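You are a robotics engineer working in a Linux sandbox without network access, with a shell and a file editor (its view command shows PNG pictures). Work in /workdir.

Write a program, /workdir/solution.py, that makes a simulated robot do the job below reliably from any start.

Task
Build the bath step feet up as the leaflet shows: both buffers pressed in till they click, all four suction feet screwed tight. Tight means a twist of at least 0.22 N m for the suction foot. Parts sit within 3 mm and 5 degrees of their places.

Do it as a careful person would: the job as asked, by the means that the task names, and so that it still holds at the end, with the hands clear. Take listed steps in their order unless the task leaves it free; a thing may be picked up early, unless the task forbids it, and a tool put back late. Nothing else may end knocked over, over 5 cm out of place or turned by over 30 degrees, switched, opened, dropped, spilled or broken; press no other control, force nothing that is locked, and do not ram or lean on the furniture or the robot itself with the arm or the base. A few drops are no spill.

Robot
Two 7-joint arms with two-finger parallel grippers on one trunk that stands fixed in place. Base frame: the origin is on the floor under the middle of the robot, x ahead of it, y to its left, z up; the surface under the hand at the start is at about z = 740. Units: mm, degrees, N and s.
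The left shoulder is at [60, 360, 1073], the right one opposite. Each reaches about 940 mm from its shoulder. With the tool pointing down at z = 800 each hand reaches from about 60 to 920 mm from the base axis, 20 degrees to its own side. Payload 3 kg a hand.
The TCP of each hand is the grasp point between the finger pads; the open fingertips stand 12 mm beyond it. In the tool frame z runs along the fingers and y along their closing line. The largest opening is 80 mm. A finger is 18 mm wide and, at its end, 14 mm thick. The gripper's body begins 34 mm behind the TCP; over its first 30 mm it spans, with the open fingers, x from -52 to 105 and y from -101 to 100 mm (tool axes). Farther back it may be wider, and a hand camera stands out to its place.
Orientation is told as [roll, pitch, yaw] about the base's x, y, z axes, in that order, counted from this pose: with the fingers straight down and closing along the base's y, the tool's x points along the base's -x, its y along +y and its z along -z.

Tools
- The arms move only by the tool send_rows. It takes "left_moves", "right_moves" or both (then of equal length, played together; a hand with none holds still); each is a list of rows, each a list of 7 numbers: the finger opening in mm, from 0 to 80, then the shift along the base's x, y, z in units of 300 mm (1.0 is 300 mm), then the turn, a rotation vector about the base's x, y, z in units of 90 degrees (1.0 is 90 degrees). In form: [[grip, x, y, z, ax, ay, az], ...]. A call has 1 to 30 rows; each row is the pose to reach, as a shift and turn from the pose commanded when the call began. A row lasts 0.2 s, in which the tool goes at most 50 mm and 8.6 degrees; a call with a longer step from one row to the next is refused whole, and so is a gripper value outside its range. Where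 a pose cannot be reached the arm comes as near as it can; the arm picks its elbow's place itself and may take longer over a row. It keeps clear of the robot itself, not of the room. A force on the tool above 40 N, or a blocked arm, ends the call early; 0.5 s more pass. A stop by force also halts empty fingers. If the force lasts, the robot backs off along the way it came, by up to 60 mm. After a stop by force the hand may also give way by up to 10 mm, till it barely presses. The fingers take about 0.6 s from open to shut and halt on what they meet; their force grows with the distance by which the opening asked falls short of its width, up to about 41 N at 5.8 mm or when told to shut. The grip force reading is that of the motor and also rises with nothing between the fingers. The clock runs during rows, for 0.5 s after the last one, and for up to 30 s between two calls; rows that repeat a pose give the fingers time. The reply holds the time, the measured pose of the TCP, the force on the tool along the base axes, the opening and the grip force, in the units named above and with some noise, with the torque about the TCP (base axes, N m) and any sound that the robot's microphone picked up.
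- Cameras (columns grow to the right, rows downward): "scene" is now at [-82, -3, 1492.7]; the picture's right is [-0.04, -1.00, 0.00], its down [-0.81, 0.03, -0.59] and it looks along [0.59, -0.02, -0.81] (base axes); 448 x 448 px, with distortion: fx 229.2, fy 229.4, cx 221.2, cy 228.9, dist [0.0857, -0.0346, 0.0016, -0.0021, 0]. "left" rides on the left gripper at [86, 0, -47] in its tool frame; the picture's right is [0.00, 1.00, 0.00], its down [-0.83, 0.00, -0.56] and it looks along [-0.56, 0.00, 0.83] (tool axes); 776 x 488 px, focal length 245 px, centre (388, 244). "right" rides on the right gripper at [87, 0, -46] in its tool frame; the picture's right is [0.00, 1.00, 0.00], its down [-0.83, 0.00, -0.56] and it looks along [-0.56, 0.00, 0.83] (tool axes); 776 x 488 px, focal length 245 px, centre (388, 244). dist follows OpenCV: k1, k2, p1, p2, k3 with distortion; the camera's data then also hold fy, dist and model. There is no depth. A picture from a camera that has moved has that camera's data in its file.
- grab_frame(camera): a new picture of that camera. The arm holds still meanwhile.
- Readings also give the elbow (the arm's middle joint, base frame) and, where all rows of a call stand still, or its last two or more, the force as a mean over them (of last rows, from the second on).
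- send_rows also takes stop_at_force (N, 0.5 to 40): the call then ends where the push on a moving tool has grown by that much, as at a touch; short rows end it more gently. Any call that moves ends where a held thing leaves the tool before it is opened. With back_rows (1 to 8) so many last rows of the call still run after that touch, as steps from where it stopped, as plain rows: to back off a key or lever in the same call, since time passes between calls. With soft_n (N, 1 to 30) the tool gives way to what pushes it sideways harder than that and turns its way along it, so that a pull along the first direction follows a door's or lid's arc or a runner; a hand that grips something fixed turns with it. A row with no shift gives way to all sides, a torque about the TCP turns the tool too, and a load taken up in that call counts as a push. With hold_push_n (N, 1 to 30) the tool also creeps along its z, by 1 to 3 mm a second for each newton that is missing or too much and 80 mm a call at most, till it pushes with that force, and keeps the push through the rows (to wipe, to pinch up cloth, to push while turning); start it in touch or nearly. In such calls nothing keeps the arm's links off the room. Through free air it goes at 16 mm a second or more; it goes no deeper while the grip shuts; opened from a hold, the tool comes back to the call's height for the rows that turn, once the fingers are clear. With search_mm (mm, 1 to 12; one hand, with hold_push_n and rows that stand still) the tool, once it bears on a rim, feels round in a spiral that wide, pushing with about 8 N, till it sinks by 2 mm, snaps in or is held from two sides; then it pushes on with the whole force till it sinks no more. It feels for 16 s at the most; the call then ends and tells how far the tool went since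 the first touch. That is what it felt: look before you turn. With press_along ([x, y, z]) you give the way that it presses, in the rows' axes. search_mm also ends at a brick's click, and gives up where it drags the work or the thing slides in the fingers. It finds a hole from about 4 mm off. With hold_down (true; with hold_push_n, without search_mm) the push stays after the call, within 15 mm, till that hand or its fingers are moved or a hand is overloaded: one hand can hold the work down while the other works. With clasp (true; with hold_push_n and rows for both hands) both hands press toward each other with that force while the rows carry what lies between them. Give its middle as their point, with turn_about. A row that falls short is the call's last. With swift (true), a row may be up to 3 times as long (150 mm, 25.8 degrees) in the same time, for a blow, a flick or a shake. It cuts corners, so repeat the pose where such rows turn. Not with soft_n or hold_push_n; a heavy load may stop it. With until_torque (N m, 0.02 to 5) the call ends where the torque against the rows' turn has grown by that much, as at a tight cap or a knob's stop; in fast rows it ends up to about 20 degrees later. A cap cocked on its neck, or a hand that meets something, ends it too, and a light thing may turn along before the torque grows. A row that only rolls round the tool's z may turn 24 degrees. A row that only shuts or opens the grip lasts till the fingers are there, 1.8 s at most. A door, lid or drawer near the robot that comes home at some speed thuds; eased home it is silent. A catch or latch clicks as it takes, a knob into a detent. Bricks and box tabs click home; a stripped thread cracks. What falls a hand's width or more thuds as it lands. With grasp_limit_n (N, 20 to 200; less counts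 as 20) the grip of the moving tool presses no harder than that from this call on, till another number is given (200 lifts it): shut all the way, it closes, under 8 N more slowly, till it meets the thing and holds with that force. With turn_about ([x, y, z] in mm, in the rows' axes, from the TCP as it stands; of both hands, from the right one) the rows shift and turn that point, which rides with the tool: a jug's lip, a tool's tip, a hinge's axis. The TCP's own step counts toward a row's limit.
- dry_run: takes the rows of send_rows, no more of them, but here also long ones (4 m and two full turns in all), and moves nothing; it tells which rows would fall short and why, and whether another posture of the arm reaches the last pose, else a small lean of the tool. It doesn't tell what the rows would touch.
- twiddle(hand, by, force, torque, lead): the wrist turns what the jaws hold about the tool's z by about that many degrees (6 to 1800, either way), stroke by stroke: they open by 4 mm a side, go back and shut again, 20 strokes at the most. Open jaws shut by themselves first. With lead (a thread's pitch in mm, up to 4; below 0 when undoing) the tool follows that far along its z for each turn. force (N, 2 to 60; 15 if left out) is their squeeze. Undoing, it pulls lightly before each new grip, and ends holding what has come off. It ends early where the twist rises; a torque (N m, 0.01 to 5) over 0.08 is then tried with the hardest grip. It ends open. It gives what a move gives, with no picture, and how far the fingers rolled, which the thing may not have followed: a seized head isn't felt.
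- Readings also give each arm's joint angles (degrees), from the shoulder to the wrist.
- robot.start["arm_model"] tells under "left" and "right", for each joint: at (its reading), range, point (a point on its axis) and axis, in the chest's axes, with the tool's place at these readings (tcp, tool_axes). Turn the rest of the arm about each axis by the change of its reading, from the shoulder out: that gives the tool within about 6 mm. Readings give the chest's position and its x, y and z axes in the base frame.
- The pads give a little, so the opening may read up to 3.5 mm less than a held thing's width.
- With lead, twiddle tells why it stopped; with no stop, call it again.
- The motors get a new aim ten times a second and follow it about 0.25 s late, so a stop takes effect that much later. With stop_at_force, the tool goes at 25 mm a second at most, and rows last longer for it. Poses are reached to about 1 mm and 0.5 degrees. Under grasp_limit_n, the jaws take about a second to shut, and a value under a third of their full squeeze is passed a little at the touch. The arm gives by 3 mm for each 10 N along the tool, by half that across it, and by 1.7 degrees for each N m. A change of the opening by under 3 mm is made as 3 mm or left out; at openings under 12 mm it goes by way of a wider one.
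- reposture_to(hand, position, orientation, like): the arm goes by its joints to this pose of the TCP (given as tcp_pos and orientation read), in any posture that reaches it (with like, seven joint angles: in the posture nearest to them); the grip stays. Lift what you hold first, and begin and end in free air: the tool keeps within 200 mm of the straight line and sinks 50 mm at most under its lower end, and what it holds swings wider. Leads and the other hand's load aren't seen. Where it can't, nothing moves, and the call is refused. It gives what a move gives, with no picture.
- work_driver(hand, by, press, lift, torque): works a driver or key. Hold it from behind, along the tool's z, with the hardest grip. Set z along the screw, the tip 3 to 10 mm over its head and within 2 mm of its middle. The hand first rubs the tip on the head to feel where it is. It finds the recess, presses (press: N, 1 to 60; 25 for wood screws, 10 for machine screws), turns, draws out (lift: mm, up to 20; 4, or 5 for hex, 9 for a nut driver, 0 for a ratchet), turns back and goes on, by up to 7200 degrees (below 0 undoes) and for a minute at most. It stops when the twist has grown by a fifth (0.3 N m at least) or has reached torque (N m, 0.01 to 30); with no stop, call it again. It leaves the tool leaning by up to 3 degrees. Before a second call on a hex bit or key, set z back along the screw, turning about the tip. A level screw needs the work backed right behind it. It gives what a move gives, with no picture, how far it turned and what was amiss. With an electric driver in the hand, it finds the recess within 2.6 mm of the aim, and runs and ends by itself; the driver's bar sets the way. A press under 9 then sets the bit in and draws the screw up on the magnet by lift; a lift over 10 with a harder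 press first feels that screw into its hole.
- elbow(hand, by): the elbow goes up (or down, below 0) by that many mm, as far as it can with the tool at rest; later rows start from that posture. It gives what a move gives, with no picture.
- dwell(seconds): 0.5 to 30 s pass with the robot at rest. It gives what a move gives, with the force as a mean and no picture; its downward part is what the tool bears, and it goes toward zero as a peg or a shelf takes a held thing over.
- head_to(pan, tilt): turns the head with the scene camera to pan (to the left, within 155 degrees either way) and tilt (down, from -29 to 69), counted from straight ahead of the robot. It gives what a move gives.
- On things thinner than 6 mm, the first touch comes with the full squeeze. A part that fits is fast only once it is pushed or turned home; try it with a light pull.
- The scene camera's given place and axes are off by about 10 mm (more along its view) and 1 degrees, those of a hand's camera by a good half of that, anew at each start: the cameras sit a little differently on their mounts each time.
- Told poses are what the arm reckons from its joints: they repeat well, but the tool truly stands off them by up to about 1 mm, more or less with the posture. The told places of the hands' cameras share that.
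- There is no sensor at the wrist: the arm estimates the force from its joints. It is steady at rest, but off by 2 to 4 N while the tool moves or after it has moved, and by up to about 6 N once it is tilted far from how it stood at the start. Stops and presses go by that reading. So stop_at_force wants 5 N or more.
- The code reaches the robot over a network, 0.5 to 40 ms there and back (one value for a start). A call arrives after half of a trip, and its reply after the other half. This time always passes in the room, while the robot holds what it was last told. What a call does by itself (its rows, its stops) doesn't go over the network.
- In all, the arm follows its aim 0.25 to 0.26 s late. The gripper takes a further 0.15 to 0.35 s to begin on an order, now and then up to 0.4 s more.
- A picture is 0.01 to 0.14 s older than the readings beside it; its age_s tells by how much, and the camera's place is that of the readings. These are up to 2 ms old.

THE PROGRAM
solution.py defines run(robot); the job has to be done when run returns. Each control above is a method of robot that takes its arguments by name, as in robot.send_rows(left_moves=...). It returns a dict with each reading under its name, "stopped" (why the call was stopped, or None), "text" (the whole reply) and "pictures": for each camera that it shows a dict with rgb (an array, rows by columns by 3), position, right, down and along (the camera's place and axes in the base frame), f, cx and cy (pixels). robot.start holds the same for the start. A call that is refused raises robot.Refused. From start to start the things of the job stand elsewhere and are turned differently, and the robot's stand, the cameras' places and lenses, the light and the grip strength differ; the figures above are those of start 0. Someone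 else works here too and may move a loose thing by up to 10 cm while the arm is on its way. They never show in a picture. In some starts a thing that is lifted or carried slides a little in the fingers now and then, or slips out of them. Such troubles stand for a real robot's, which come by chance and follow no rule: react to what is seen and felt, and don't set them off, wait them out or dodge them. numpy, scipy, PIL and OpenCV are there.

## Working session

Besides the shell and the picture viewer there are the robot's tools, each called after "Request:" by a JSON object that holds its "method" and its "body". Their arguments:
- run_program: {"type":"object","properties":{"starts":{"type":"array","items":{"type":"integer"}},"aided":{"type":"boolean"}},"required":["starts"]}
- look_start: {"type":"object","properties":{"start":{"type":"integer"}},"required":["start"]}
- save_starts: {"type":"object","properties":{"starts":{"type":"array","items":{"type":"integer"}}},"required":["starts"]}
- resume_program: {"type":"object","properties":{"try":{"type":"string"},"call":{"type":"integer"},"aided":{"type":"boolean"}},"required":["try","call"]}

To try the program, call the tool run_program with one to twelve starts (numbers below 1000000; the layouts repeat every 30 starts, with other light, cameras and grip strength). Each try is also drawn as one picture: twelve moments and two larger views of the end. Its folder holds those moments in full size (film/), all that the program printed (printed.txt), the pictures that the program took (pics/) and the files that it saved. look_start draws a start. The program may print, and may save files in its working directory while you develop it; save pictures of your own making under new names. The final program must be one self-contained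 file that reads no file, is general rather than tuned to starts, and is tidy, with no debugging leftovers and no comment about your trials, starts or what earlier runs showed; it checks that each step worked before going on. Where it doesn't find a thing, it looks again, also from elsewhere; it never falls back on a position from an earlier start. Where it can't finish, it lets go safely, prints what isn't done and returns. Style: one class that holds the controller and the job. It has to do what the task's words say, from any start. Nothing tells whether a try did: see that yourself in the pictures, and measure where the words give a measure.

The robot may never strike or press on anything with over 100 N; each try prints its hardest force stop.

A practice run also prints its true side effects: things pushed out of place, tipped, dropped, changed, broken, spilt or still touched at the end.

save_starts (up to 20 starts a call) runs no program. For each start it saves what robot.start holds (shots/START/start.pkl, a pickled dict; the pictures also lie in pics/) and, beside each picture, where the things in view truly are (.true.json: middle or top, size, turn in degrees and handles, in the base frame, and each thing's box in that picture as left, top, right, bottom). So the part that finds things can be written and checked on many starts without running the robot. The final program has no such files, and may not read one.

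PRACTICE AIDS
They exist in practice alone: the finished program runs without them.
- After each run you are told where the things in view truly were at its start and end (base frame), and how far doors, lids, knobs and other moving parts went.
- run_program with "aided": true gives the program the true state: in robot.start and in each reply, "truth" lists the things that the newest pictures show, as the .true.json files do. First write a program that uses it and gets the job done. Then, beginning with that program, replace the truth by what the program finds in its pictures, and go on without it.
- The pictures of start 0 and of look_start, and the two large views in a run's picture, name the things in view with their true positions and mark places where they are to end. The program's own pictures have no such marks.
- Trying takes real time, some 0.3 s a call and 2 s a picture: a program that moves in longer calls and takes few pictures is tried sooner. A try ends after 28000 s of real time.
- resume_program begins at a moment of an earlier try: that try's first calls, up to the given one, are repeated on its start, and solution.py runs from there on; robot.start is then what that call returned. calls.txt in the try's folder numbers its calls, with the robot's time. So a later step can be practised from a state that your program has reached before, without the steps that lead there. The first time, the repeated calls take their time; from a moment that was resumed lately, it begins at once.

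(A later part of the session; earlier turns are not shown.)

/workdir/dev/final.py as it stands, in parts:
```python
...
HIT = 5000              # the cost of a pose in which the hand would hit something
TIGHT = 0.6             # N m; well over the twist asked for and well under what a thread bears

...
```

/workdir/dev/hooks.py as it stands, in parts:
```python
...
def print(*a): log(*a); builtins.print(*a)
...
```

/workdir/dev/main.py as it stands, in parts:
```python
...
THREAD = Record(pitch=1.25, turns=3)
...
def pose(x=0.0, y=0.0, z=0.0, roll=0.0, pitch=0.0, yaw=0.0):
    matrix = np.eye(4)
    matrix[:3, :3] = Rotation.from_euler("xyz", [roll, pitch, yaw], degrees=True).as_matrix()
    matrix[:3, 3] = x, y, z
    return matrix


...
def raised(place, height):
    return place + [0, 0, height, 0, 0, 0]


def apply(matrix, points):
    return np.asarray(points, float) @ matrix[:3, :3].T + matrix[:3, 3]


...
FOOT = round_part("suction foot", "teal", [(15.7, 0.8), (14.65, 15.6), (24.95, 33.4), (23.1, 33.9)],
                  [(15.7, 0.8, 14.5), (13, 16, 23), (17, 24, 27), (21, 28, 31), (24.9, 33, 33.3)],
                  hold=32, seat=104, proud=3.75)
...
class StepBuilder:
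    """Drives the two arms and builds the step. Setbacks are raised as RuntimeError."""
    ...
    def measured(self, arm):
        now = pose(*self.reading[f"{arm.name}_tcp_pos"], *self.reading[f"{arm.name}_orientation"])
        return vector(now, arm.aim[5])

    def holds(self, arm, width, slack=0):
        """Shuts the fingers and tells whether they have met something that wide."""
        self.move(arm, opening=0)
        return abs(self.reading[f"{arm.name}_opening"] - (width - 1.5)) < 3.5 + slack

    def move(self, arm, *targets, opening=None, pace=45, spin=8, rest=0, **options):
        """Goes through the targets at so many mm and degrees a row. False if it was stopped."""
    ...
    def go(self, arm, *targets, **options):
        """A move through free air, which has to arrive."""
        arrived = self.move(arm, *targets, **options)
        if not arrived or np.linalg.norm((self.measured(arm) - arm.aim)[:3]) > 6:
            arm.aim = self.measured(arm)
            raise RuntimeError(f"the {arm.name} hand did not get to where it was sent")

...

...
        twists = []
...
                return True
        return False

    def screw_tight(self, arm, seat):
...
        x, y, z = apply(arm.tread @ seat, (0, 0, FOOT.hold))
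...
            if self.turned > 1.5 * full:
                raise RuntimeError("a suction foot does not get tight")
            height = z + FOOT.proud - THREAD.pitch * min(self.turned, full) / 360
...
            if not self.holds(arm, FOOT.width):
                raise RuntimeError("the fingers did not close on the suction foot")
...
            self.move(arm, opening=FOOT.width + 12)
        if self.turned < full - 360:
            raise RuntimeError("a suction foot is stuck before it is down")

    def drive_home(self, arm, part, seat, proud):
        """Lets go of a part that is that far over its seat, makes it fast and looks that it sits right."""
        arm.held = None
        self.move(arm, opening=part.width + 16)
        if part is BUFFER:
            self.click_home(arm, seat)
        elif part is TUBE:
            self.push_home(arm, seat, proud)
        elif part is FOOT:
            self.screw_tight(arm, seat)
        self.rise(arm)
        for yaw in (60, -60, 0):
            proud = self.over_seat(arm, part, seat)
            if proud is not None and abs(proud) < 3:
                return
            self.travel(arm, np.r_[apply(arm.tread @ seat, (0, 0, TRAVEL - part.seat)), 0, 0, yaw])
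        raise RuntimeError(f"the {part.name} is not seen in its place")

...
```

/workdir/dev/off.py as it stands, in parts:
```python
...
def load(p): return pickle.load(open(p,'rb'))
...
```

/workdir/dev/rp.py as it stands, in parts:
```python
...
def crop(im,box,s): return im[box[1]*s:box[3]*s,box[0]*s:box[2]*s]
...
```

```bash
cd /workdir && python - <<'E'
s = open("dev/main.py").read()
a = s.index("    def screw_tight(self, arm, seat):")
b = s.index("    def drive_home(self")
new = '''    def tighten(self, arm):
        """The wrist springs back after a stop, so the last of the turn is made by small steps, with the
        twist read at rest. False if it stays low."""
        twists = []
        for _ in range(12):
            self.move(arm, arm.aim - [0, 0, 0, 0, 0, 2.5], rest=2)
            twists = twists[-2:] + [self.reading[f"{arm.name}_wrist_torque"][2]]
            if len(twists) == 3 and np.mean(twists) > TIGHT:
                print(f"A suction foot is tight, at {np.mean(twists):.2f} N m.")
                return True
        return False

    def screw_tight(self, arm, seat):
        """Turns a foot down clockwise, half a turn a stroke, till it meets its stop, and tightens it."""
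        x, y, z = apply(arm.tread @ seat, (0, 0, FOOT.hold))
        full, tight = 360 * THREAD.turns, False
        while not tight:
            if self.turned > 1.5 * full:
                raise RuntimeError("a suction foot does not get tight")
            height = z + FOOT.proud - THREAD.pitch * min(self.turned, full) / 360
            self.go(arm, np.array([x, y, height, 0, 0, 90]), spin=23)
            if not self.holds(arm, FOOT.width):
                raise RuntimeError("the fingers did not close on the suction foot")
            end = np.array([x, y, height - 2 - THREAD.pitch / 2, 0, 0, -90])
            spin = 23 if 0 < self.turned < full - 300 else 10
            free = self.move(arm, raised(arm.aim, -2), end, spin=spin, until_torque=TIGHT + 0.1)
            tight = not free and self.tighten(arm)
            self.turned += 90 - self.measured(arm)[5]
            self.move(arm, opening=FOOT.width + 12)
        if self.turned < full - 360:
            raise RuntimeError("a suction foot is stuck before it is down")

'''
s = s[:a] + new + s[b:]
old = "TIGHT = 0.6             # N m; well over the twist asked for and well under what a thread bears"
assert old in s
s = s.replace(old, old.replace("0.6", "0.5"))
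open("dev/main.py", "w").write(s)
E
diff dev/main_026.py dev/main.py; awk 'length>120' dev/main.py | wc -l
python - <<'E'
# offline check of the new code against a simple model of thread, wrist and noise
import sys, io, contextlib, numpy as np
sys.path.insert(0, "/workdir/dev")
import main as m
from types import SimpleNamespace as R
rng = np.random.default_rng(0)
class Fake:
    def __init__(s, seat, bias): s.p = np.array([560., 0, 900, 0, 0, 0]); s.foot = 0.; s.seat = seat; s.bias = bias; s.wind = 0.; s.n = 0; s.peak = 0
    def twist(s): return max(s.foot - s.seat, 0) * 0.023
    def turn(s, d):
        s.wind += d
        lim = s.twist() * 3
        if abs(s.wind) > lim: s.foot += s.wind - np.sign(s.wind) * lim; s.wind = np.sign(s.wind) * lim
        s.peak = max(s.peak, s.twist())
    def send_rows(s, right_moves, until_torque=None):
        s.n += 1; p0 = s.p.copy(); stopped = None
        for r in right_moves:
            shut = r[0] == 0
            if not shut: s.wind = 0
            goal = p0 + np.r_[np.array(r[1:4]) * 300, 0, 0, r[6] * 90]
            if goal[5] - s.p[5] > 180: goal[5] -= 360
            if goal[5] - s.p[5] < -180: goal[5] += 360
            for q in np.linspace(s.p, goal, 5)[1:]:
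                d = s.p[5] - q[5]
                if shut: s.turn(d)
                s.p = q
                if until_torque and s.wind / 3 + rng.normal(0, .12) > until_torque:
                    s.turn(5 * d); s.turn(-5 * d); stopped = "torque"; break
            if stopped: break
        return {"right_tcp_pos": list(s.p[:3]), "right_orientation": list(s.p[3:]), "right_opening": 48 if shut else r[0],
                "right_wrist_torque": [0, 0, s.wind / 3 + s.bias + rng.normal(0, .1)], "stopped": stopped, "text": ""}
out = []
for k in range(300):
    f = Fake(1080 + rng.uniform(-100, 100) * (k % 2), rng.normal(0, .1))
    b = m.StepBuilder.__new__(m.StepBuilder); b.robot = f; b.reading = {}; b.clicked = False; b.turned = 0
    arm = R(name="right", aim=f.p.copy(), opening=66, held=None, tread=m.pose(560, -45, 752))
    with contextlib.redirect_stdout(io.StringIO()): b.screw_tight(arm, m.pose(68, 115, 104))
    out.append((f.twist(), f.peak, f.n))
print("final twist, peak, calls: min/median/max\n", np.percentile(out, [0, 50, 100], axis=0).round(2))
E
cp dev/main.py solution.py && cp dev/main.py dev/final.py
```

```text
28c28
< TIGHT = 0.6             # N m; well over the twist asked for and well under what a thread bears
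---
> TIGHT = 0.5             # N m; well over the twist asked for and well under what a thread bears
1091a1092,1103
>     def tighten(self, arm):
>         """The wrist springs back after a stop, so the last of the turn is made by small steps, with the
>         twist read at rest. False if it stays low."""
>         twists = []
>         for _ in range(12):
>             self.move(arm, arm.aim - [0, 0, 0, 0, 0, 2.5], rest=2)
>             twists = twists[-2:] + [self.reading[f"{arm.name}_wrist_torque"][2]]
>             if len(twists) == 3 and np.mean(twists) > TIGHT:
>                 print(f"A suction foot is tight, at {np.mean(twists):.2f} N m.")
>                 return True
>         return False
> 
1093c1105
<         """Turns a foot down clockwise, half a turn a stroke, till two tries running meet its stop."""
---
>         """Turns a foot down clockwise, half a turn a stroke, till it meets its stop, and tightens it."""
1095,1096c1107,1108
<         full, stops, start = 360 * THREAD.turns, 0, 90
<         while stops < 2:
---
>         full, tight = 360 * THREAD.turns, False
>         while not tight:
1100c1112
<             self.go(arm, np.array([x, y, height, 0, 0, start]), spin=23)
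---
>             self.go(arm, np.array([x, y, height, 0, 0, 90]), spin=23)
1103,1109c1115,1119
<             end = np.array([x, y, height - 2 - THREAD.pitch * (start + 90) / 360, 0, 0, -90])
<             spin = 23 if 180 < self.turned + start + 90 < full - 120 else 6 if stops else 10
<             free = self.move(arm, raised(arm.aim, -2), end, spin=spin, until_torque=TIGHT)
<             stroke = start - self.measured(arm)[5]
<             self.turned += stroke
<             stops = 0 if free else stops + 1 if stroke < 20 else 1
<             start = 90 if free else arm.aim[5] + 10
---
>             end = np.array([x, y, height - 2 - THREAD.pitch / 2, 0, 0, -90])
>             spin = 23 if 0 < self.turned < full - 300 else 10
>             free = self.move(arm, raised(arm.aim, -2), end, spin=spin, until_torque=TIGHT + 0.1)
>             tight = not free and self.tighten(arm)
>             self.turned += 90 - self.measured(arm)[5]
0
final twist, peak, calls: min/median/max
 [[ 0.52  0.59 27.  ]
 [ 0.81  0.89 32.  ]
 [ 1.02  1.09 36.  ]]
```

Request:
{"method": "run_program", "body": {"starts": [120,123,126,129,132,135,138,141,144,148], "aided": false}}

```text
start 120: the program ran to its end; ended at 868 s after 587 calls; force stops 1, the hardest at 40 N; side effects: none; picture: runs/029_start120/film.png
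truly, at the start (base frame, mm): leg tube middle [480.0, 160.0, 777.0], turned -90.0 degrees; spacer middle [630.0, 160.0, 764.0], turned -90.0 degrees; leg tube middle [480.0, 225.0, 777.0], turned -90.0 degrees; spacer middle [630.0, 225.0, 764.0], turned -90.0 degrees; leg tube middle [550.0, 160.0, 777.0], turned -90.0 degrees; spacer middle [700.0, 160.0, 764.0], turned -90.0 degrees; leg tube middle [550.0, 225.0, 777.0], turned -90.0 degrees; spacer middle [700.0, 225.0, 764.0], turned -90.0 degrees; long brace middle [595.0, 353.0, 766.0], turned 0.0 degrees; cross brace middle [650.0, -377.0, 766.0], turned 0.0 degrees; long brace middle [595.0, 287.0, 766.0], turned 0.0 degrees; cross brace middle [650.0, -443.0, 766.0], turned 0.0 degrees; suction foot middle [480.0, -250.0, 769.0], turned -90.0 degrees; suction foot middle [480.0, -335.0, 769.0], turned -90.0 degrees; suction foot middle [570.0, -250.0, 769.0], turned -90.0 degrees; suction foot middle [480.0, -420.0, 769.0], turned -90.0 degrees
truly, at the end (base frame, mm): leg tube middle [627.0, -160.0, 791.0], turned -60.0 degrees; spacer middle [629.0, 69.0, 844.0], turned -15.0 degrees; leg tube middle [492.0, -160.0, 791.0], turned -136.0 degrees; spacer middle [492.0, -160.0, 844.0], turned -135.0 degrees; leg tube middle [629.0, 70.0, 791.0], turned -90.0 degrees; leg tube middle [493.0, 70.0, 791.0], turned -136.0 degrees; spacer middle [627.0, -161.0, 844.0], turned -61.0 degrees; long brace middle [492.0, -45.0, 820.0], turned 90.0 degrees; cross brace middle [560.0, 69.0, 828.0], turned 0.0 degrees; long brace middle [628.0, -46.0, 820.0], turned 89.0 degrees; cross brace middle [559.0, -160.0, 828.0], turned 0.0 degrees; suction foot middle [627.0, -161.0, 873.0], turned -178.0 degrees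; suction foot middle [493.0, 70.0, 873.0], turned -172.0 degrees; suction foot middle [491.0, -160.0, 873.0], turned 148.0 degrees; suction foot middle [629.0, 69.0, 873.0], turned -164.0 degrees; stacking buffer middle [560.0, 0.0, 766.0], turned -90.0 degrees
A suction foot is tight, at 0.55 N m.
A suction foot is tight, at 0.53 N m.
A suction foot is tight, at 0.56 N m.
A suction foot is tight, at 0.77 N m.

start 123: the program ran to its end; ended at 956 s after 619 calls; force stops 1, the hardest at 40 N; side effects: none; picture: runs/029_start123/film.png
truly, at the start (base frame, mm): leg tube middle [480.0, 160.0, 777.0], turned -90.0 degrees; spacer middle [630.0, 160.0, 764.0], turned -90.0 degrees; leg tube middle [480.0, 225.0, 777.0], turned -90.0 degrees; spacer middle [630.0, 225.0, 764.0], turned -90.0 degrees; leg tube middle [550.0, 160.0, 777.0], turned -90.0 degrees; spacer middle [700.0, 160.0, 764.0], turned -90.0 degrees; leg tube middle [550.0, 225.0, 777.0], turned -90.0 degrees; spacer middle [700.0, 225.0, 764.0], turned -90.0 degrees; long brace middle [595.0, 353.0, 766.0], turned 0.0 degrees; cross brace middle [650.0, -377.0, 766.0], turned 0.0 degrees; long brace middle [595.0, 287.0, 766.0], turned 0.0 degrees; cross brace middle [650.0, -443.0, 766.0], turned 0.0 degrees; suction foot middle [480.0, -250.0, 769.0], turned -90.0 degrees; suction foot middle [480.0, -335.0, 769.0], turned -90.0 degrees; suction foot middle [570.0, -250.0, 769.0], turned -90.0 degrees; suction foot middle [480.0, -420.0, 769.0], turned -90.0 degrees
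truly, at the end (base frame, mm): leg tube middle [629.0, -161.0, 791.0], turned -135.0 degrees; spacer middle [629.0, 69.0, 844.0], turned -15.0 degrees; leg tube middle [493.0, 70.0, 791.0], turned -90.0 degrees; spacer middle [493.0, 70.0, 844.0], turned -90.0 degrees; leg tube middle [493.0, -161.0, 791.0], turned -135.0 degrees; spacer middle [628.0, -161.0, 844.0], turned -60.0 degrees; long brace middle [493.0, -46.0, 820.0], turned -90.0 degrees; cross brace middle [561.0, 70.0, 828.0], turned 0.0 degrees; long brace middle [629.0, -45.0, 820.0], turned -90.0 degrees; cross brace middle [560.0, -161.0, 828.0], turned 0.0 degrees; suction foot middle [628.0, -161.0, 873.0], turned -169.0 degrees; suction foot middle [493.0, 70.0, 873.0], turned -170.0 degrees; suction foot middle [492.0, -160.0, 873.0], turned 162.0 degrees; suction foot middle [629.0, 69.0, 873.0], turned -167.0 degrees; stacking buffer middle [561.0, -1.0, 766.0], turned -90.0 degrees; stacking buffer middle [561.0, -91.0, 766.0], turned -151.0 degrees
Trying again: the leg tube slipped out of the fingers.
A suction foot is tight, at 0.81 N m.
A suction foot is tight, at 0.83 N m.
A suction foot is tight, at 0.77 N m.
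A suction foot is tight, at 0.62 N m.

start 126: the program ran to its end; ended at 864 s after 592 calls; force stops 1, the hardest at 40 N; side effects: none; picture: runs/029_start126/film.png
truly, at the start (base frame, mm): leg tube middle [480.0, 160.0, 777.0], turned -90.0 degrees; spacer middle [630.0, 160.0, 764.0], turned -90.0 degrees; leg tube middle [480.0, 225.0, 777.0], turned -90.0 degrees; spacer middle [630.0, 225.0, 764.0], turned -90.0 degrees; leg tube middle [550.0, 160.0, 777.0], turned -90.0 degrees; spacer middle [700.0, 160.0, 764.0], turned -90.0 degrees; leg tube middle [550.0, 225.0, 777.0], turned -90.0 degrees; spacer middle [700.0, 225.0, 764.0], turned -90.0 degrees; long brace middle [595.0, 353.0, 766.0], turned 0.0 degrees; cross brace middle [650.0, -377.0, 766.0], turned 0.0 degrees; long brace middle [595.0, 287.0, 766.0], turned 0.0 degrees; cross brace middle [650.0, -443.0, 766.0], turned 0.0 degrees; suction foot middle [480.0, -250.0, 769.0], turned -90.0 degrees; suction foot middle [480.0, -335.0, 769.0], turned -90.0 degrees; suction foot middle [570.0, -250.0, 769.0], turned -90.0 degrees; suction foot middle [480.0, -420.0, 769.0], turned -90.0 degrees
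truly, at the end (base frame, mm): spacer middle [629.0, 70.0, 844.0], turned -16.0 degrees; leg tube middle [493.0, 71.0, 791.0], turned -135.0 degrees; spacer middle [492.0, -160.0, 844.0], turned -135.0 degrees; leg tube middle [628.0, -160.0, 791.0], turned -89.0 degrees; spacer middle [493.0, 71.0, 844.0], turned -81.0 degrees; leg tube middle [491.0, -159.0, 791.0], turned -135.0 degrees; spacer middle [627.0, -160.0, 844.0], turned -60.0 degrees; long brace middle [492.0, -44.0, 820.0], turned -90.0 degrees; cross brace middle [560.0, 71.0, 828.0], turned 0.0 degrees; long brace middle [628.0, -46.0, 820.0], turned -90.0 degrees; cross brace middle [560.0, -160.0, 828.0], turned 0.0 degrees; suction foot middle [627.0, -160.0, 873.0], turned -168.0 degrees; suction foot middle [492.0, 71.0, 873.0], turned -169.0 degrees; suction foot middle [491.0, -159.0, 873.0], turned 156.0 degrees; suction foot middle [628.0, 70.0, 873.0], turned -164.0 degrees; stacking buffer middle [560.0, 1.0, 766.0], turned -57.0 degrees
Trying again: the buffer is no longer where it was.
A suction foot is tight, at 0.57 N m.
A suction foot is tight, at 0.61 N m.
A suction foot is tight, at 0.70 N m.
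A suction foot is tight, at 0.65 N m.

start 129: the program ran to its end; ended at 883 s after 592 calls; force stops 0; side effects: none; picture: runs/029_start129/film.png
truly, at the start (base frame, mm): leg tube middle [480.0, 160.0, 777.0], turned -90.0 degrees; spacer middle [630.0, 160.0, 764.0], turned -90.0 degrees; leg tube middle [480.0, 225.0, 777.0], turned -90.0 degrees; spacer middle [630.0, 225.0, 764.0], turned -90.0 degrees; leg tube middle [550.0, 160.0, 777.0], turned -90.0 degrees; spacer middle [700.0, 160.0, 764.0], turned -90.0 degrees; leg tube middle [550.0, 225.0, 777.0], turned -90.0 degrees; spacer middle [700.0, 225.0, 764.0], turned -90.0 degrees; long brace middle [595.0, 353.0, 766.0], turned 0.0 degrees; cross brace middle [650.0, -377.0, 766.0], turned 0.0 degrees; long brace middle [595.0, 287.0, 766.0], turned 0.0 degrees; cross brace middle [650.0, -443.0, 766.0], turned 0.0 degrees; suction foot middle [480.0, -250.0, 769.0], turned -90.0 degrees; suction foot middle [480.0, -335.0, 769.0], turned -90.0 degrees; suction foot middle [570.0, -250.0, 769.0], turned -90.0 degrees; suction foot middle [480.0, -420.0, 769.0], turned -90.0 degrees
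truly, at the end (base frame, mm): leg tube middle [492.0, -160.0, 791.0], turned -135.0 degrees; spacer middle [627.0, -160.0, 844.0], turned -15.0 degrees; leg tube middle [628.0, -160.0, 791.0], turned -90.0 degrees; spacer middle [492.0, -159.0, 844.0], turned -135.0 degrees; spacer middle [629.0, 69.0, 844.0], turned -90.0 degrees; leg tube middle [493.0, 70.0, 791.0], turned -135.0 degrees; spacer middle [493.0, 71.0, 844.0], turned -68.0 degrees; long brace middle [493.0, -44.0, 820.0], turned 90.0 degrees; cross brace middle [562.0, 69.0, 828.0], turned 0.0 degrees; long brace middle [629.0, -45.0, 820.0], turned 90.0 degrees; cross brace middle [560.0, -160.0, 828.0], turned 0.0 degrees; suction foot middle [628.0, -160.0, 873.0], turned -165.0 degrees; suction foot middle [493.0, 70.0, 873.0], turned -168.0 degrees; suction foot middle [492.0, -160.0, 873.0], turned 162.0 degrees; suction foot middle [629.0, 70.0, 873.0], turned -165.0 degrees; stacking buffer middle [561.0, 0.0, 766.0], turned -94.0 degrees
A suction foot is tight, at 0.53 N m.
A suction foot is tight, at 0.54 N m.
A suction foot is tight, at 0.53 N m.
A suction foot is tight, at 0.70 N m.

start 132: the program ran to its end; ended at 882 s after 588 calls; force stops 0; side effects: none; picture: runs/029_start132/film.png
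truly, at the start (base frame, mm): leg tube middle [480.0, 160.0, 777.0], turned -90.0 degrees; spacer middle [630.0, 160.0, 764.0], turned -90.0 degrees; leg tube middle [480.0, 225.0, 777.0], turned -90.0 degrees; spacer middle [630.0, 225.0, 764.0], turned -90.0 degrees; leg tube middle [550.0, 160.0, 777.0], turned -90.0 degrees; spacer middle [700.0, 160.0, 764.0], turned -90.0 degrees; leg tube middle [550.0, 225.0, 777.0], turned -90.0 degrees; spacer middle [700.0, 225.0, 764.0], turned -90.0 degrees; long brace middle [595.0, 353.0, 766.0], turned 0.0 degrees; cross brace middle [650.0, -377.0, 766.0], turned 0.0 degrees; long brace middle [595.0, 287.0, 766.0], turned 0.0 degrees; cross brace middle [650.0, -443.0, 766.0], turned 0.0 degrees; suction foot middle [480.0, -250.0, 769.0], turned -90.0 degrees; suction foot middle [480.0, -335.0, 769.0], turned -90.0 degrees; suction foot middle [570.0, -250.0, 769.0], turned -90.0 degrees; suction foot middle [480.0, -420.0, 769.0], turned -90.0 degrees
truly, at the end (base frame, mm): leg tube middle [492.0, 70.0, 791.0], turned -135.0 degrees; spacer middle [629.0, -159.0, 844.0], turned 0.0 degrees; spacer middle [493.0, -160.0, 844.0], turned -135.0 degrees; leg tube middle [629.0, -159.0, 791.0], turned -89.0 degrees; spacer middle [627.0, 70.0, 844.0], turned -90.0 degrees; leg tube middle [493.0, -160.0, 791.0], turned -135.0 degrees; spacer middle [492.0, 70.0, 844.0], turned -60.0 degrees; long brace middle [493.0, -44.0, 820.0], turned -90.0 degrees; cross brace middle [560.0, 70.0, 828.0], turned 0.0 degrees; long brace middle [627.0, -44.0, 820.0], turned -90.0 degrees; cross brace middle [561.0, -160.0, 828.0], turned 0.0 degrees; suction foot middle [629.0, -159.0, 873.0], turned -167.0 degrees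; suction foot middle [492.0, 70.0, 873.0], turned -167.0 degrees; suction foot middle [493.0, -160.0, 873.0], turned 167.0 degrees; suction foot middle [628.0, 71.0, 873.0], turned -166.0 degrees; stacking buffer middle [560.0, 0.0, 766.0], turned -91.0 degrees
A suction foot is tight, at 0.80 N m.
A suction foot is tight, at 0.82 N m.
A suction foot is tight, at 0.91 N m.
A suction foot is tight, at 0.75 N m.

start 135: the program ran to its end; ended at 998 s after 643 calls; force stops 1, the hardest at 40 N; side effects: none; picture: runs/029_start135/film.png
truly, at the start (base frame, mm): leg tube middle [480.0, 160.0, 777.0], turned -90.0 degrees; spacer middle [630.0, 160.0, 764.0], turned -90.0 degrees; leg tube middle [480.0, 225.0, 777.0], turned -90.0 degrees; spacer middle [630.0, 225.0, 764.0], turned -90.0 degrees; leg tube middle [550.0, 160.0, 777.0], turned -90.0 degrees; spacer middle [700.0, 160.0, 764.0], turned -90.0 degrees; leg tube middle [550.0, 225.0, 777.0], turned -90.0 degrees; spacer middle [700.0, 225.0, 764.0], turned -90.0 degrees; long brace middle [595.0, 353.0, 766.0], turned 0.0 degrees; cross brace middle [650.0, -377.0, 766.0], turned 0.0 degrees; long brace middle [595.0, 287.0, 766.0], turned 0.0 degrees; cross brace middle [650.0, -443.0, 766.0], turned 0.0 degrees; suction foot middle [480.0, -250.0, 769.0], turned -90.0 degrees; suction foot middle [480.0, -335.0, 769.0], turned -90.0 degrees; suction foot middle [570.0, -250.0, 769.0], turned -90.0 degrees; suction foot middle [480.0, -420.0, 769.0], turned -90.0 degrees
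truly, at the end (base frame, mm): spacer middle [627.0, 70.0, 844.0], turned -15.0 degrees; leg tube middle [491.0, 70.0, 791.0], turned -90.0 degrees; spacer middle [490.0, -160.0, 844.0], turned -135.0 degrees; leg tube middle [627.0, -160.0, 791.0], turned -90.0 degrees; spacer middle [491.0, 70.0, 844.0], turned -90.0 degrees; leg tube middle [491.0, -160.0, 791.0], turned -134.0 degrees; spacer middle [626.0, -160.0, 844.0], turned -60.0 degrees; long brace middle [491.0, -45.0, 820.0], turned -90.0 degrees; cross brace middle [559.0, 71.0, 828.0], turned 0.0 degrees; long brace middle [626.0, -46.0, 820.0], turned 90.0 degrees; cross brace middle [559.0, -159.0, 828.0], turned 0.0 degrees; suction foot middle [627.0, -160.0, 873.0], turned -164.0 degrees; suction foot middle [491.0, 70.0, 873.0], turned -168.0 degrees; suction foot middle [491.0, -160.0, 873.0], turned 158.0 degrees; suction foot middle [627.0, 70.0, 873.0], turned -156.0 degrees; stacking buffer middle [559.0, 0.0, 766.0], turned -127.0 degrees
Trying again: the buffer is no longer where it was.
Trying again: the leg tube slipped out of the fingers.
A suction foot is tight, at 0.58 N m.
A suction foot is tight, at 0.56 N m.
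A suction foot is tight, at 0.54 N m.
A suction foot is tight, at 0.64 N m.

start 138: the program ran to its end; ended at 899 s after 608 calls; force stops 1, the hardest at 40 N; side effects: none; picture: runs/029_start138/film.png
truly, at the start (base frame, mm): leg tube middle [480.0, 160.0, 777.0], turned -90.0 degrees; spacer middle [630.0, 160.0, 764.0], turned -90.0 degrees; leg tube middle [480.0, 225.0, 777.0], turned -90.0 degrees; spacer middle [630.0, 225.0, 764.0], turned -90.0 degrees; leg tube middle [550.0, 160.0, 777.0], turned -90.0 degrees; spacer middle [700.0, 160.0, 764.0], turned -90.0 degrees; leg tube middle [550.0, 225.0, 777.0], turned -90.0 degrees; spacer middle [700.0, 225.0, 764.0], turned -90.0 degrees; long brace middle [595.0, 353.0, 766.0], turned 0.0 degrees; cross brace middle [650.0, -377.0, 766.0], turned 0.0 degrees; long brace middle [595.0, 287.0, 766.0], turned 0.0 degrees; cross brace middle [650.0, -443.0, 766.0], turned 0.0 degrees; suction foot middle [480.0, -250.0, 769.0], turned -90.0 degrees; suction foot middle [480.0, -335.0, 769.0], turned -90.0 degrees; suction foot middle [570.0, -250.0, 769.0], turned -90.0 degrees; suction foot middle [480.0, -420.0, 769.0], turned -90.0 degrees
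truly, at the end (base frame, mm): leg tube middle [492.0, -160.0, 791.0], turned -135.0 degrees; spacer middle [628.0, 70.0, 844.0], turned -16.0 degrees; leg tube middle [628.0, -160.0, 791.0], turned -114.0 degrees; spacer middle [492.0, -159.0, 844.0], turned -136.0 degrees; leg tube middle [629.0, 70.0, 791.0], turned -105.0 degrees; spacer middle [493.0, 71.0, 844.0], turned -91.0 degrees; leg tube middle [493.0, 70.0, 791.0], turned -136.0 degrees; spacer middle [627.0, -160.0, 844.0], turned -61.0 degrees; long brace middle [492.0, -44.0, 820.0], turned -91.0 degrees; cross brace middle [561.0, 71.0, 828.0], turned 0.0 degrees; long brace middle [628.0, -45.0, 820.0], turned 90.0 degrees; cross brace middle [559.0, -159.0, 828.0], turned 0.0 degrees; suction foot middle [627.0, -160.0, 873.0], turned -171.0 degrees; suction foot middle [493.0, 70.0, 873.0], turned -163.0 degrees; suction foot middle [492.0, -160.0, 873.0], turned 157.0 degrees; suction foot middle [629.0, 70.0, 873.0], turned -175.0 degrees
Trying again: the left hand did not get to where it was sent.
While setting down: the left hand did not get to where it was sent.
Trying again: the leg tube is no longer where it was.
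A suction foot is tight, at 0.57 N m.
A suction foot is tight, at 0.54 N m.
A suction foot is tight, at 0.82 N m.
A suction foot is tight, at 0.65 N m.

start 141: the program ran to its end; ended at 920 s after 602 calls; force stops 2, the hardest at 40 N; side effects: none; picture: runs/029_start141/film.png
truly, at the start (base frame, mm): leg tube middle [480.0, 160.0, 777.0], turned -90.0 degrees; spacer middle [630.0, 160.0, 764.0], turned -90.0 degrees; leg tube middle [480.0, 225.0, 777.0], turned -90.0 degrees; spacer middle [630.0, 225.0, 764.0], turned -90.0 degrees; leg tube middle [550.0, 160.0, 777.0], turned -90.0 degrees; spacer middle [700.0, 160.0, 764.0], turned -90.0 degrees; leg tube middle [550.0, 225.0, 777.0], turned -90.0 degrees; spacer middle [700.0, 225.0, 764.0], turned -90.0 degrees; long brace middle [595.0, 353.0, 766.0], turned 0.0 degrees; cross brace middle [650.0, -377.0, 766.0], turned 0.0 degrees; long brace middle [595.0, 287.0, 766.0], turned 0.0 degrees; cross brace middle [650.0, -443.0, 766.0], turned 0.0 degrees; suction foot middle [480.0, -250.0, 769.0], turned -90.0 degrees; suction foot middle [480.0, -335.0, 769.0], turned -90.0 degrees; suction foot middle [570.0, -250.0, 769.0], turned -90.0 degrees; suction foot middle [480.0, -420.0, 769.0], turned -90.0 degrees
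truly, at the end (base frame, mm): leg tube middle [492.0, -161.0, 791.0], turned -132.0 degrees; spacer middle [627.0, -161.0, 844.0], turned -15.0 degrees; leg tube middle [628.0, -161.0, 791.0], turned -88.0 degrees; spacer middle [492.0, -160.0, 844.0], turned -136.0 degrees; spacer middle [628.0, 69.0, 844.0], turned -91.0 degrees; leg tube middle [492.0, 69.0, 791.0], turned -135.0 degrees; spacer middle [492.0, 69.0, 844.0], turned -60.0 degrees; long brace middle [491.0, -46.0, 820.0], turned -90.0 degrees; cross brace middle [560.0, 69.0, 828.0], turned 0.0 degrees; long brace middle [627.0, -45.0, 820.0], turned 90.0 degrees; cross brace middle [560.0, -161.0, 828.0], turned -1.0 degrees; suction foot middle [628.0, -161.0, 873.0], turned -167.0 degrees; suction foot middle [492.0, 69.0, 873.0], turned -169.0 degrees; suction foot middle [492.0, -161.0, 873.0], turned 155.0 degrees; suction foot middle [628.0, 69.0, 873.0], turned -164.0 degrees; stacking buffer middle [560.0, -1.0, 766.0], turned -90.0 degrees
A suction foot is tight, at 0.69 N m.
A suction foot is tight, at 0.90 N m.
A suction foot is tight, at 0.79 N m.
A suction foot is tight, at 0.85 N m.

start 144: the program ran to its end; ended at 953 s after 636 calls; force stops 1, the hardest at 40 N; side effects: none; picture: runs/029_start144/film.png
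truly, at the start (base frame, mm): leg tube middle [480.0, 160.0, 777.0], turned -90.0 degrees; spacer middle [630.0, 160.0, 764.0], turned -90.0 degrees; leg tube middle [480.0, 225.0, 777.0], turned -90.0 degrees; spacer middle [630.0, 225.0, 764.0], turned -90.0 degrees; leg tube middle [550.0, 160.0, 777.0], turned -90.0 degrees; spacer middle [700.0, 160.0, 764.0], turned -90.0 degrees; leg tube middle [550.0, 225.0, 777.0], turned -90.0 degrees; spacer middle [700.0, 225.0, 764.0], turned -90.0 degrees; long brace middle [595.0, 353.0, 766.0], turned 0.0 degrees; cross brace middle [650.0, -377.0, 766.0], turned 0.0 degrees; long brace middle [595.0, 287.0, 766.0], turned 0.0 degrees; cross brace middle [650.0, -443.0, 766.0], turned 0.0 degrees; suction foot middle [480.0, -250.0, 769.0], turned -90.0 degrees; suction foot middle [480.0, -335.0, 769.0], turned -90.0 degrees; suction foot middle [570.0, -250.0, 769.0], turned -90.0 degrees; suction foot middle [480.0, -420.0, 769.0], turned -90.0 degrees
truly, at the end (base frame, mm): leg tube middle [491.0, -159.0, 791.0], turned -135.0 degrees; spacer middle [628.0, 71.0, 844.0], turned -16.0 degrees; spacer middle [492.0, -160.0, 844.0], turned -136.0 degrees; leg tube middle [492.0, 71.0, 791.0], turned -90.0 degrees; spacer middle [628.0, -160.0, 844.0], turned -108.0 degrees; leg tube middle [628.0, -160.0, 791.0], turned -135.0 degrees; spacer middle [492.0, 71.0, 844.0], turned -92.0 degrees; long brace middle [492.0, -44.0, 820.0], turned 90.0 degrees; cross brace middle [561.0, 71.0, 828.0], turned 0.0 degrees; long brace middle [628.0, -44.0, 820.0], turned 90.0 degrees; cross brace middle [560.0, -160.0, 828.0], turned 0.0 degrees; suction foot middle [627.0, -160.0, 873.0], turned -166.0 degrees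; suction foot middle [492.0, 71.0, 873.0], turned -170.0 degrees; suction foot middle [491.0, -159.0, 873.0], turned 155.0 degrees; suction foot middle [628.0, 70.0, 873.0], turned -171.0 degrees; stacking buffer middle [560.0, 0.0, 766.0], turned -90.0 degrees
Trying again: the leg tube slipped out of the fingers.
Trying again: the spacer is no longer where it was.
A suction foot is tight, at 0.82 N m.
Trying again: the suction foot does not sit right in the fingers.
A suction foot is tight, at 0.57 N m.
A suction foot is tight, at 0.69 N m.
A suction foot is tight, at 0.94 N m.

start 148: the program ran to its end; ended at 852 s after 585 calls; force stops 1, the hardest at 40 N; side effects: none; picture: runs/029_start148/film.png
truly, at the start (base frame, mm): leg tube middle [480.0, 160.0, 777.0], turned -90.0 degrees; spacer middle [630.0, 160.0, 764.0], turned -90.0 degrees; leg tube middle [480.0, 225.0, 777.0], turned -90.0 degrees; spacer middle [630.0, 225.0, 764.0], turned -90.0 degrees; leg tube middle [550.0, 160.0, 777.0], turned -90.0 degrees; spacer middle [700.0, 160.0, 764.0], turned -90.0 degrees; leg tube middle [550.0, 225.0, 777.0], turned -90.0 degrees; spacer middle [700.0, 225.0, 764.0], turned -90.0 degrees; long brace middle [595.0, 353.0, 766.0], turned 0.0 degrees; cross brace middle [650.0, -377.0, 766.0], turned 0.0 degrees; long brace middle [595.0, 287.0, 766.0], turned 0.0 degrees; cross brace middle [650.0, -443.0, 766.0], turned 0.0 degrees; suction foot middle [480.0, -250.0, 769.0], turned -90.0 degrees; suction foot middle [480.0, -335.0, 769.0], turned -90.0 degrees; suction foot middle [570.0, -250.0, 769.0], turned -90.0 degrees; suction foot middle [480.0, -420.0, 769.0], turned -90.0 degrees
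truly, at the end (base frame, mm): leg tube middle [493.0, 69.0, 791.0], turned -135.0 degrees; spacer middle [629.0, 69.0, 844.0], turned -16.0 degrees; leg tube middle [629.0, -161.0, 791.0], turned -91.0 degrees; spacer middle [493.0, 69.0, 844.0], turned -91.0 degrees; leg tube middle [493.0, -161.0, 791.0], turned -135.0 degrees; spacer middle [629.0, -160.0, 844.0], turned -60.0 degrees; long brace middle [493.0, -47.0, 820.0], turned 90.0 degrees; cross brace middle [562.0, 69.0, 828.0], turned 0.0 degrees; long brace middle [628.0, -46.0, 820.0], turned -90.0 degrees; cross brace middle [561.0, -160.0, 828.0], turned 0.0 degrees; suction foot middle [629.0, -161.0, 873.0], turned -165.0 degrees; suction foot middle [493.0, 69.0, 873.0], turned -169.0 degrees; suction foot middle [493.0, -161.0, 873.0], turned 156.0 degrees; suction foot middle [629.0, 69.0, 873.0], turned -161.0 degrees; stacking buffer middle [561.0, -1.0, 766.0], turned -90.0 degrees; stacking buffer middle [561.0, -91.0, 766.0], turned -150.0 degrees
A suction foot is tight, at 0.64 N m.
A suction foot is tight, at 0.76 N m.
A suction foot is tight, at 0.85 N m.
A suction foot is tight, at 0.83 N m.
```

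```bash
cd /workdir && cmp solution.py runs/029_start120/solution.py && echo "solution.py is the version that was run" && python - <<'E'
import glob, json, numpy as np
from PIL import Image, ImageDraw
starts=[120,123,126,129,132,135,138,141,144,148]
T=290
sheet=Image.new("RGB",(T*5,T*4))
for k,s in enumerate(starts):
    fs=sorted(glob.glob(f"runs/029_start{s}/pics/*_right.json"))
    im=Image.open(fs[-1][:-4]+"png").convert("RGB").crop((110,90,530,488)).resize((T,T),Image.LANCZOS)
    ImageDraw.Draw(im).text((5,5),f"{s} last",fill=(255,0,0)); sheet.paste(im,(T*(k%5),T*2*(k//5)))
    best=None
    for f in fs[-16:]:
        d=json.load(open(f)); p=np.array(d["position"]);R=np.array([d["right"],d["down"],d["along"]])
        q=R@(np.array([560,-45,770])-p); u=np.array([d["cx"],d["cy"]])+d["f"]*q[:2]/q[2]
        off=np.linalg.norm((p-[560,-45,0])[:2])
        if q[2]>0 and 60<u[0]<716 and 60<u[1]<428 and (best is None or off<best[0]): best=(off,f,u)
    off,f,u=best
    im=Image.open(f[:-4]+"png").convert("RGB").crop((int(u[0]-110),int(u[1]-110),int(u[0]+110),int(u[1]+110))).resize((T,T),Image.LANCZOS)
    ImageDraw.Draw(im).text((5,5),f"{s} buffers",fill=(255,255,0)); sheet.paste(im,(T*(k%5),T*(2*(k//5)+1)))
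sheet.save("dev/end029.png")
E
for s in 123 135 138 144; do echo "$s: $(grep dry_run runs/029_start$s/calls.txt | awk '{printf "%s ", $1}')"; ls runs/029_start$s/pics | grep png | sed 's/.png//;s/_left/L/;s/_right/R/' | tr '\n' ' '; echo; done
```

```text
solution.py is the version that was run
123: 40 63 88 119 131 163 193 199 206 212 219 249 276 301 325 351 369 387 405 424 473 523 572 
000L 000R 000_scene 003R 006R 008R 011R 013R 016R 019R 021R 024R 028L 030L 033L 035L 038L 041L 043L 046L 050R 054R 058R 061R 075R 077R 081R 086R 088R 103R 107L 110L 115L 117L 140L 143L 146L 151L 156L 160L 164L 166L 190L 192L 196L 200L 202L 223L 225L 240L 254L 258L 262L 264L 284L 286L 290L 294L 296L 301L 304L 308L 313L 315L 318L 322L 324L 330L 333L 338L 341R 344R 349R 351R 356R 359R 364R 366R 370R 374R 376R 381R 384R 389R 394L 397L 401L 403L 410L 412L 416L 420L 422L 429L 431L 434L 438L 441L 448L 450L 453L 457L 459L 467L 470R 473R 477R 479R 519R 521R 524R 528R 530R 570R 573R 576R 580R 583R 622R 624R 627R 631R 633R 673R 
135: 40 64 71 98 129 162 174 210 216 223 229 237 267 294 322 346 371 389 407 425 444 493 543 593 
000L 000R 000_scene 003R 006R 008R 011R 013R 016R 019R 021R 024R 028L 030L 033L 035L 038L 041L 043L 046L 050R 054R 058R 061R 076R 079R 082R 087R 090R 095R 098R 115R 119L 122L 127L 129L 152L 154L 157L 162L 164L 188L 191L 194L 198L 204L 207L 211L 214L 234L 236L 240R 243L 258L 274L 277L 281L 283L 304L 306L 309L 313L 315L 320L 324L 327L 332L 334L 337L 342L 344L 349L 352L 355L 361L 364R 367R 371R 373R 378R 381R 387R 389R 392R 396R 398R 403R 406R 412R 415L 418L 422L 424L 431L 434L 437L 441L 443L 450L 452L 455L 460L 462L 469L 471L 474L 478L 480L 488L 491R 494R 498R 500R 540R 542R 545R 549R 551R 591R 594R 597R 601R 603R 644R 646R 649R 653R 655R 698R 
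138: 40 66 91 111 142 149 180 210 241 265 290 314 339 357 375 393 412 463 512 561 
000L 000R 000_scene 003R 006R 008R 011R 013R 016R 018R 021R 023R 027L 030L 032L 035L 037L 040L 042L 045L 049R 052R 057R 060R 077R 080R 083R 088R 090R 105R 109L 112L 117L 119L 122L 124L 132L 135L 140L 142L 165L 167L 171L 175L 178L 183L 185L 207L 209L 212L 217L 219L 239L 242L 245L 249L 251L 273L 275L 278L 282L 285L 290L 293L 298L 300L 304L 308L 310L 315L 318L 324L 327R 330R 334R 336R 342R 345R 350R 352R 355R 359R 362R 367R 370R 375R 378L 381L 386L 388L 395L 397L 400L 405L 407L 414L 416L 419L 423L 425L 433L 435L 438L 442L 444L 452L 455R 458R 462R 464R 506R 508R 512R 516R 518R 558R 560R 563R 567R 569R 609R 611R 614R 618R 620R 659R 
144: 40 66 91 122 134 168 198 204 212 243 267 295 321 346 364 371 389 407 426 475 490 540 589 
000L 000R 000_scene 003R 006R 008R 011R 013R 016R 019R 021R 024R 028L 030L 033L 035L 038L 041L 043L 046L 050R 053R 058R 061R 078R 081R 084R 089R 091R 106R 110L 113L 118L 120L 143L 145L 149L 153L 158L 162L 166L 168L 171L 194L 196L 200L 204L 206L 227L 229L 245L 248L 252L 254L 276L 278L 281L 285L 288L 293L 296L 301L 303L 306L 311L 313L 318L 321L 325L 330L 333R 336R 340R 343R 345R 350R 353R 358R 360R 363R 368R 370R 375R 378R 383R 386L 390L 394L 396L 403L 405L 408L 413L 416L 420L 422L 429L 431L 434L 439L 441L 448L 450L 453L 457L 459L 467L 470R 473R 477R 479R 519R 521R 525R 529R 531R 537R 540R 544R 546R 586R 589R 592R 596R 598R 638R 640R 643R 647R 649R 689R 
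```

View /workdir/dev/end029.png

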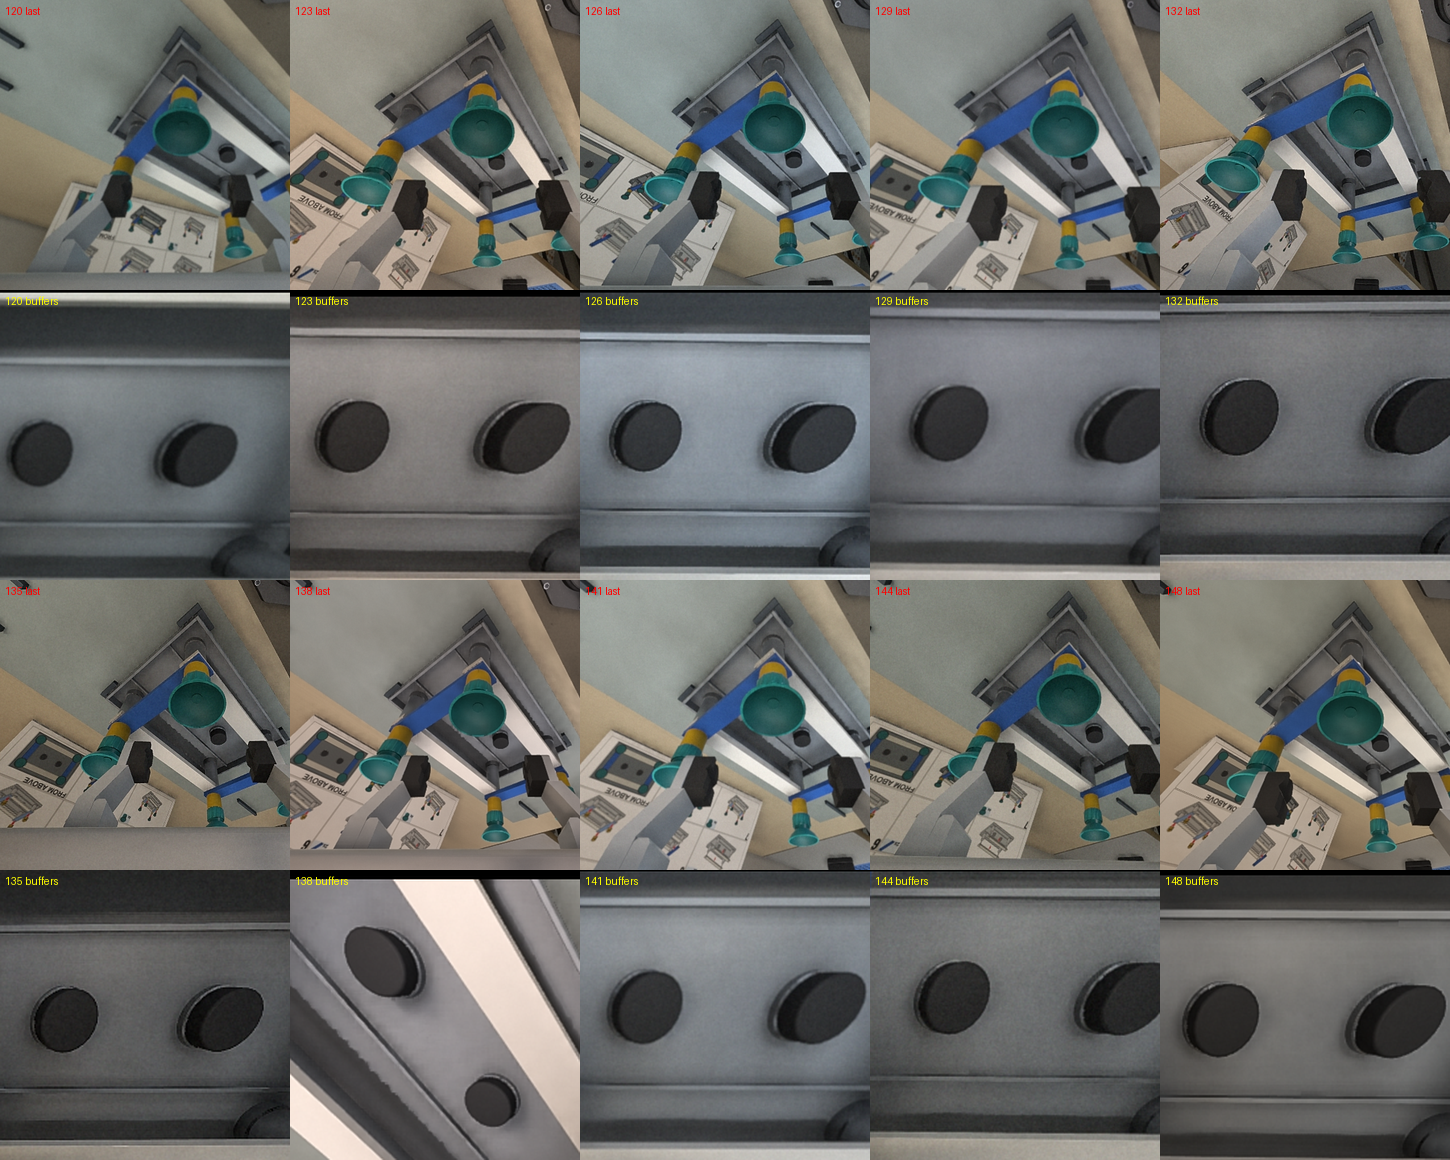

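```bash
cd /workdir && python - <<'E'
import json
from PIL import Image, ImageDraw
rows=[(138,["117_left","119_left","122_left"]),(138,["124_left","132_left","135_left"]),(144,["529_right","531_right","537_right"]),(None,[(123,"156_left"),(135,"204_left"),(144,"158_left")])]
W,H=500,314
sheet=Image.new("RGB",(W*3,H*4))
for r,(s,fs) in enumerate(rows):
    for c,f in enumerate(fs):
        t,f=(s,f) if s else f
        d=json.load(open(f"runs/029_start{t}/pics/{f}.json")); print(t,f,d["position"],d["along"])
        im=Image.open(f"runs/029_start{t}/pics/{f}.png").convert("RGB").resize((W,H)); ImageDraw.Draw(im).text((5,5),f"{t} {f}",fill=(255,0,0)); sheet.paste(im,(W*c,H*r))
sheet.save("dev/retry029.png")
E
sed -n 88,113p runs/029_start138/calls.txt | tr '\n' ';'
```

```text
138 117_left [488.0, 165.7, 845.9] [0.3962, 0.3979, -0.8275]
138 119_left [405.0, -158.4, 979.7] [0.5622, -0.001, -0.8271]
138 122_left [386.1, -158.0, 940.0] [0.8029, 0.0019, -0.5962]
138 124_left [391.5, -159.1, 944.4] [0.7294, -0.0008, -0.6841]
138 132_left [443.5, 245.7, 1034.6] [0.5678, 0.0034, -0.8231]
138 135_left [418.4, 100.0, 896.0] [0.3987, 0.4011, -0.8247]
144 529_right [420.2, -395.4, 834.1] [0.3912, 0.4024, -0.8277]
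144 531_right [406.9, 69.1, 968.2] [0.5569, 0.0143, -0.8304]
144 537_right [445.5, -334.0, 1037.3] [0.5586, -0.004, -0.8294]
123 156_left [444.2, 245.4, 1034.8] [0.5578, -0.0037, -0.8299]
135 204_left [443.3, 244.1, 1034.6] [0.5582, 0.0033, -0.8297]
144 158_left [443.9, 244.9, 1034.2] [0.5637, 0.0033, -0.8259]
88 143.6 s send_rows;89 145.3 s send_rows;90 145.3 s grab_frame;91 148.2 s dry_run;92 150.7 s send_rows;93 150.7 s grab_frame;94 151.5 s send_rows;95 153.6 s send_rows;96 154.8 s send_rows;97 154.8 s grab_frame;98 158.4 s send_rows;99 158.5 s grab_frame;100 160.5 s send_rows;101 160.5 s grab_frame;102 162.1 s send_rows;103 162.1 s grab_frame;104 163.3 s send_rows;105 164.2 s send_rows;106 167.5 s send_rows;107 168.7 s send_rows;108 169.8 s send_rows;109 171.7 s send_rows;110 171.7 s grab_frame;111 175.6 s dry_run;112 178.2 s send_rows;113 178.2 s grab_frame;
```

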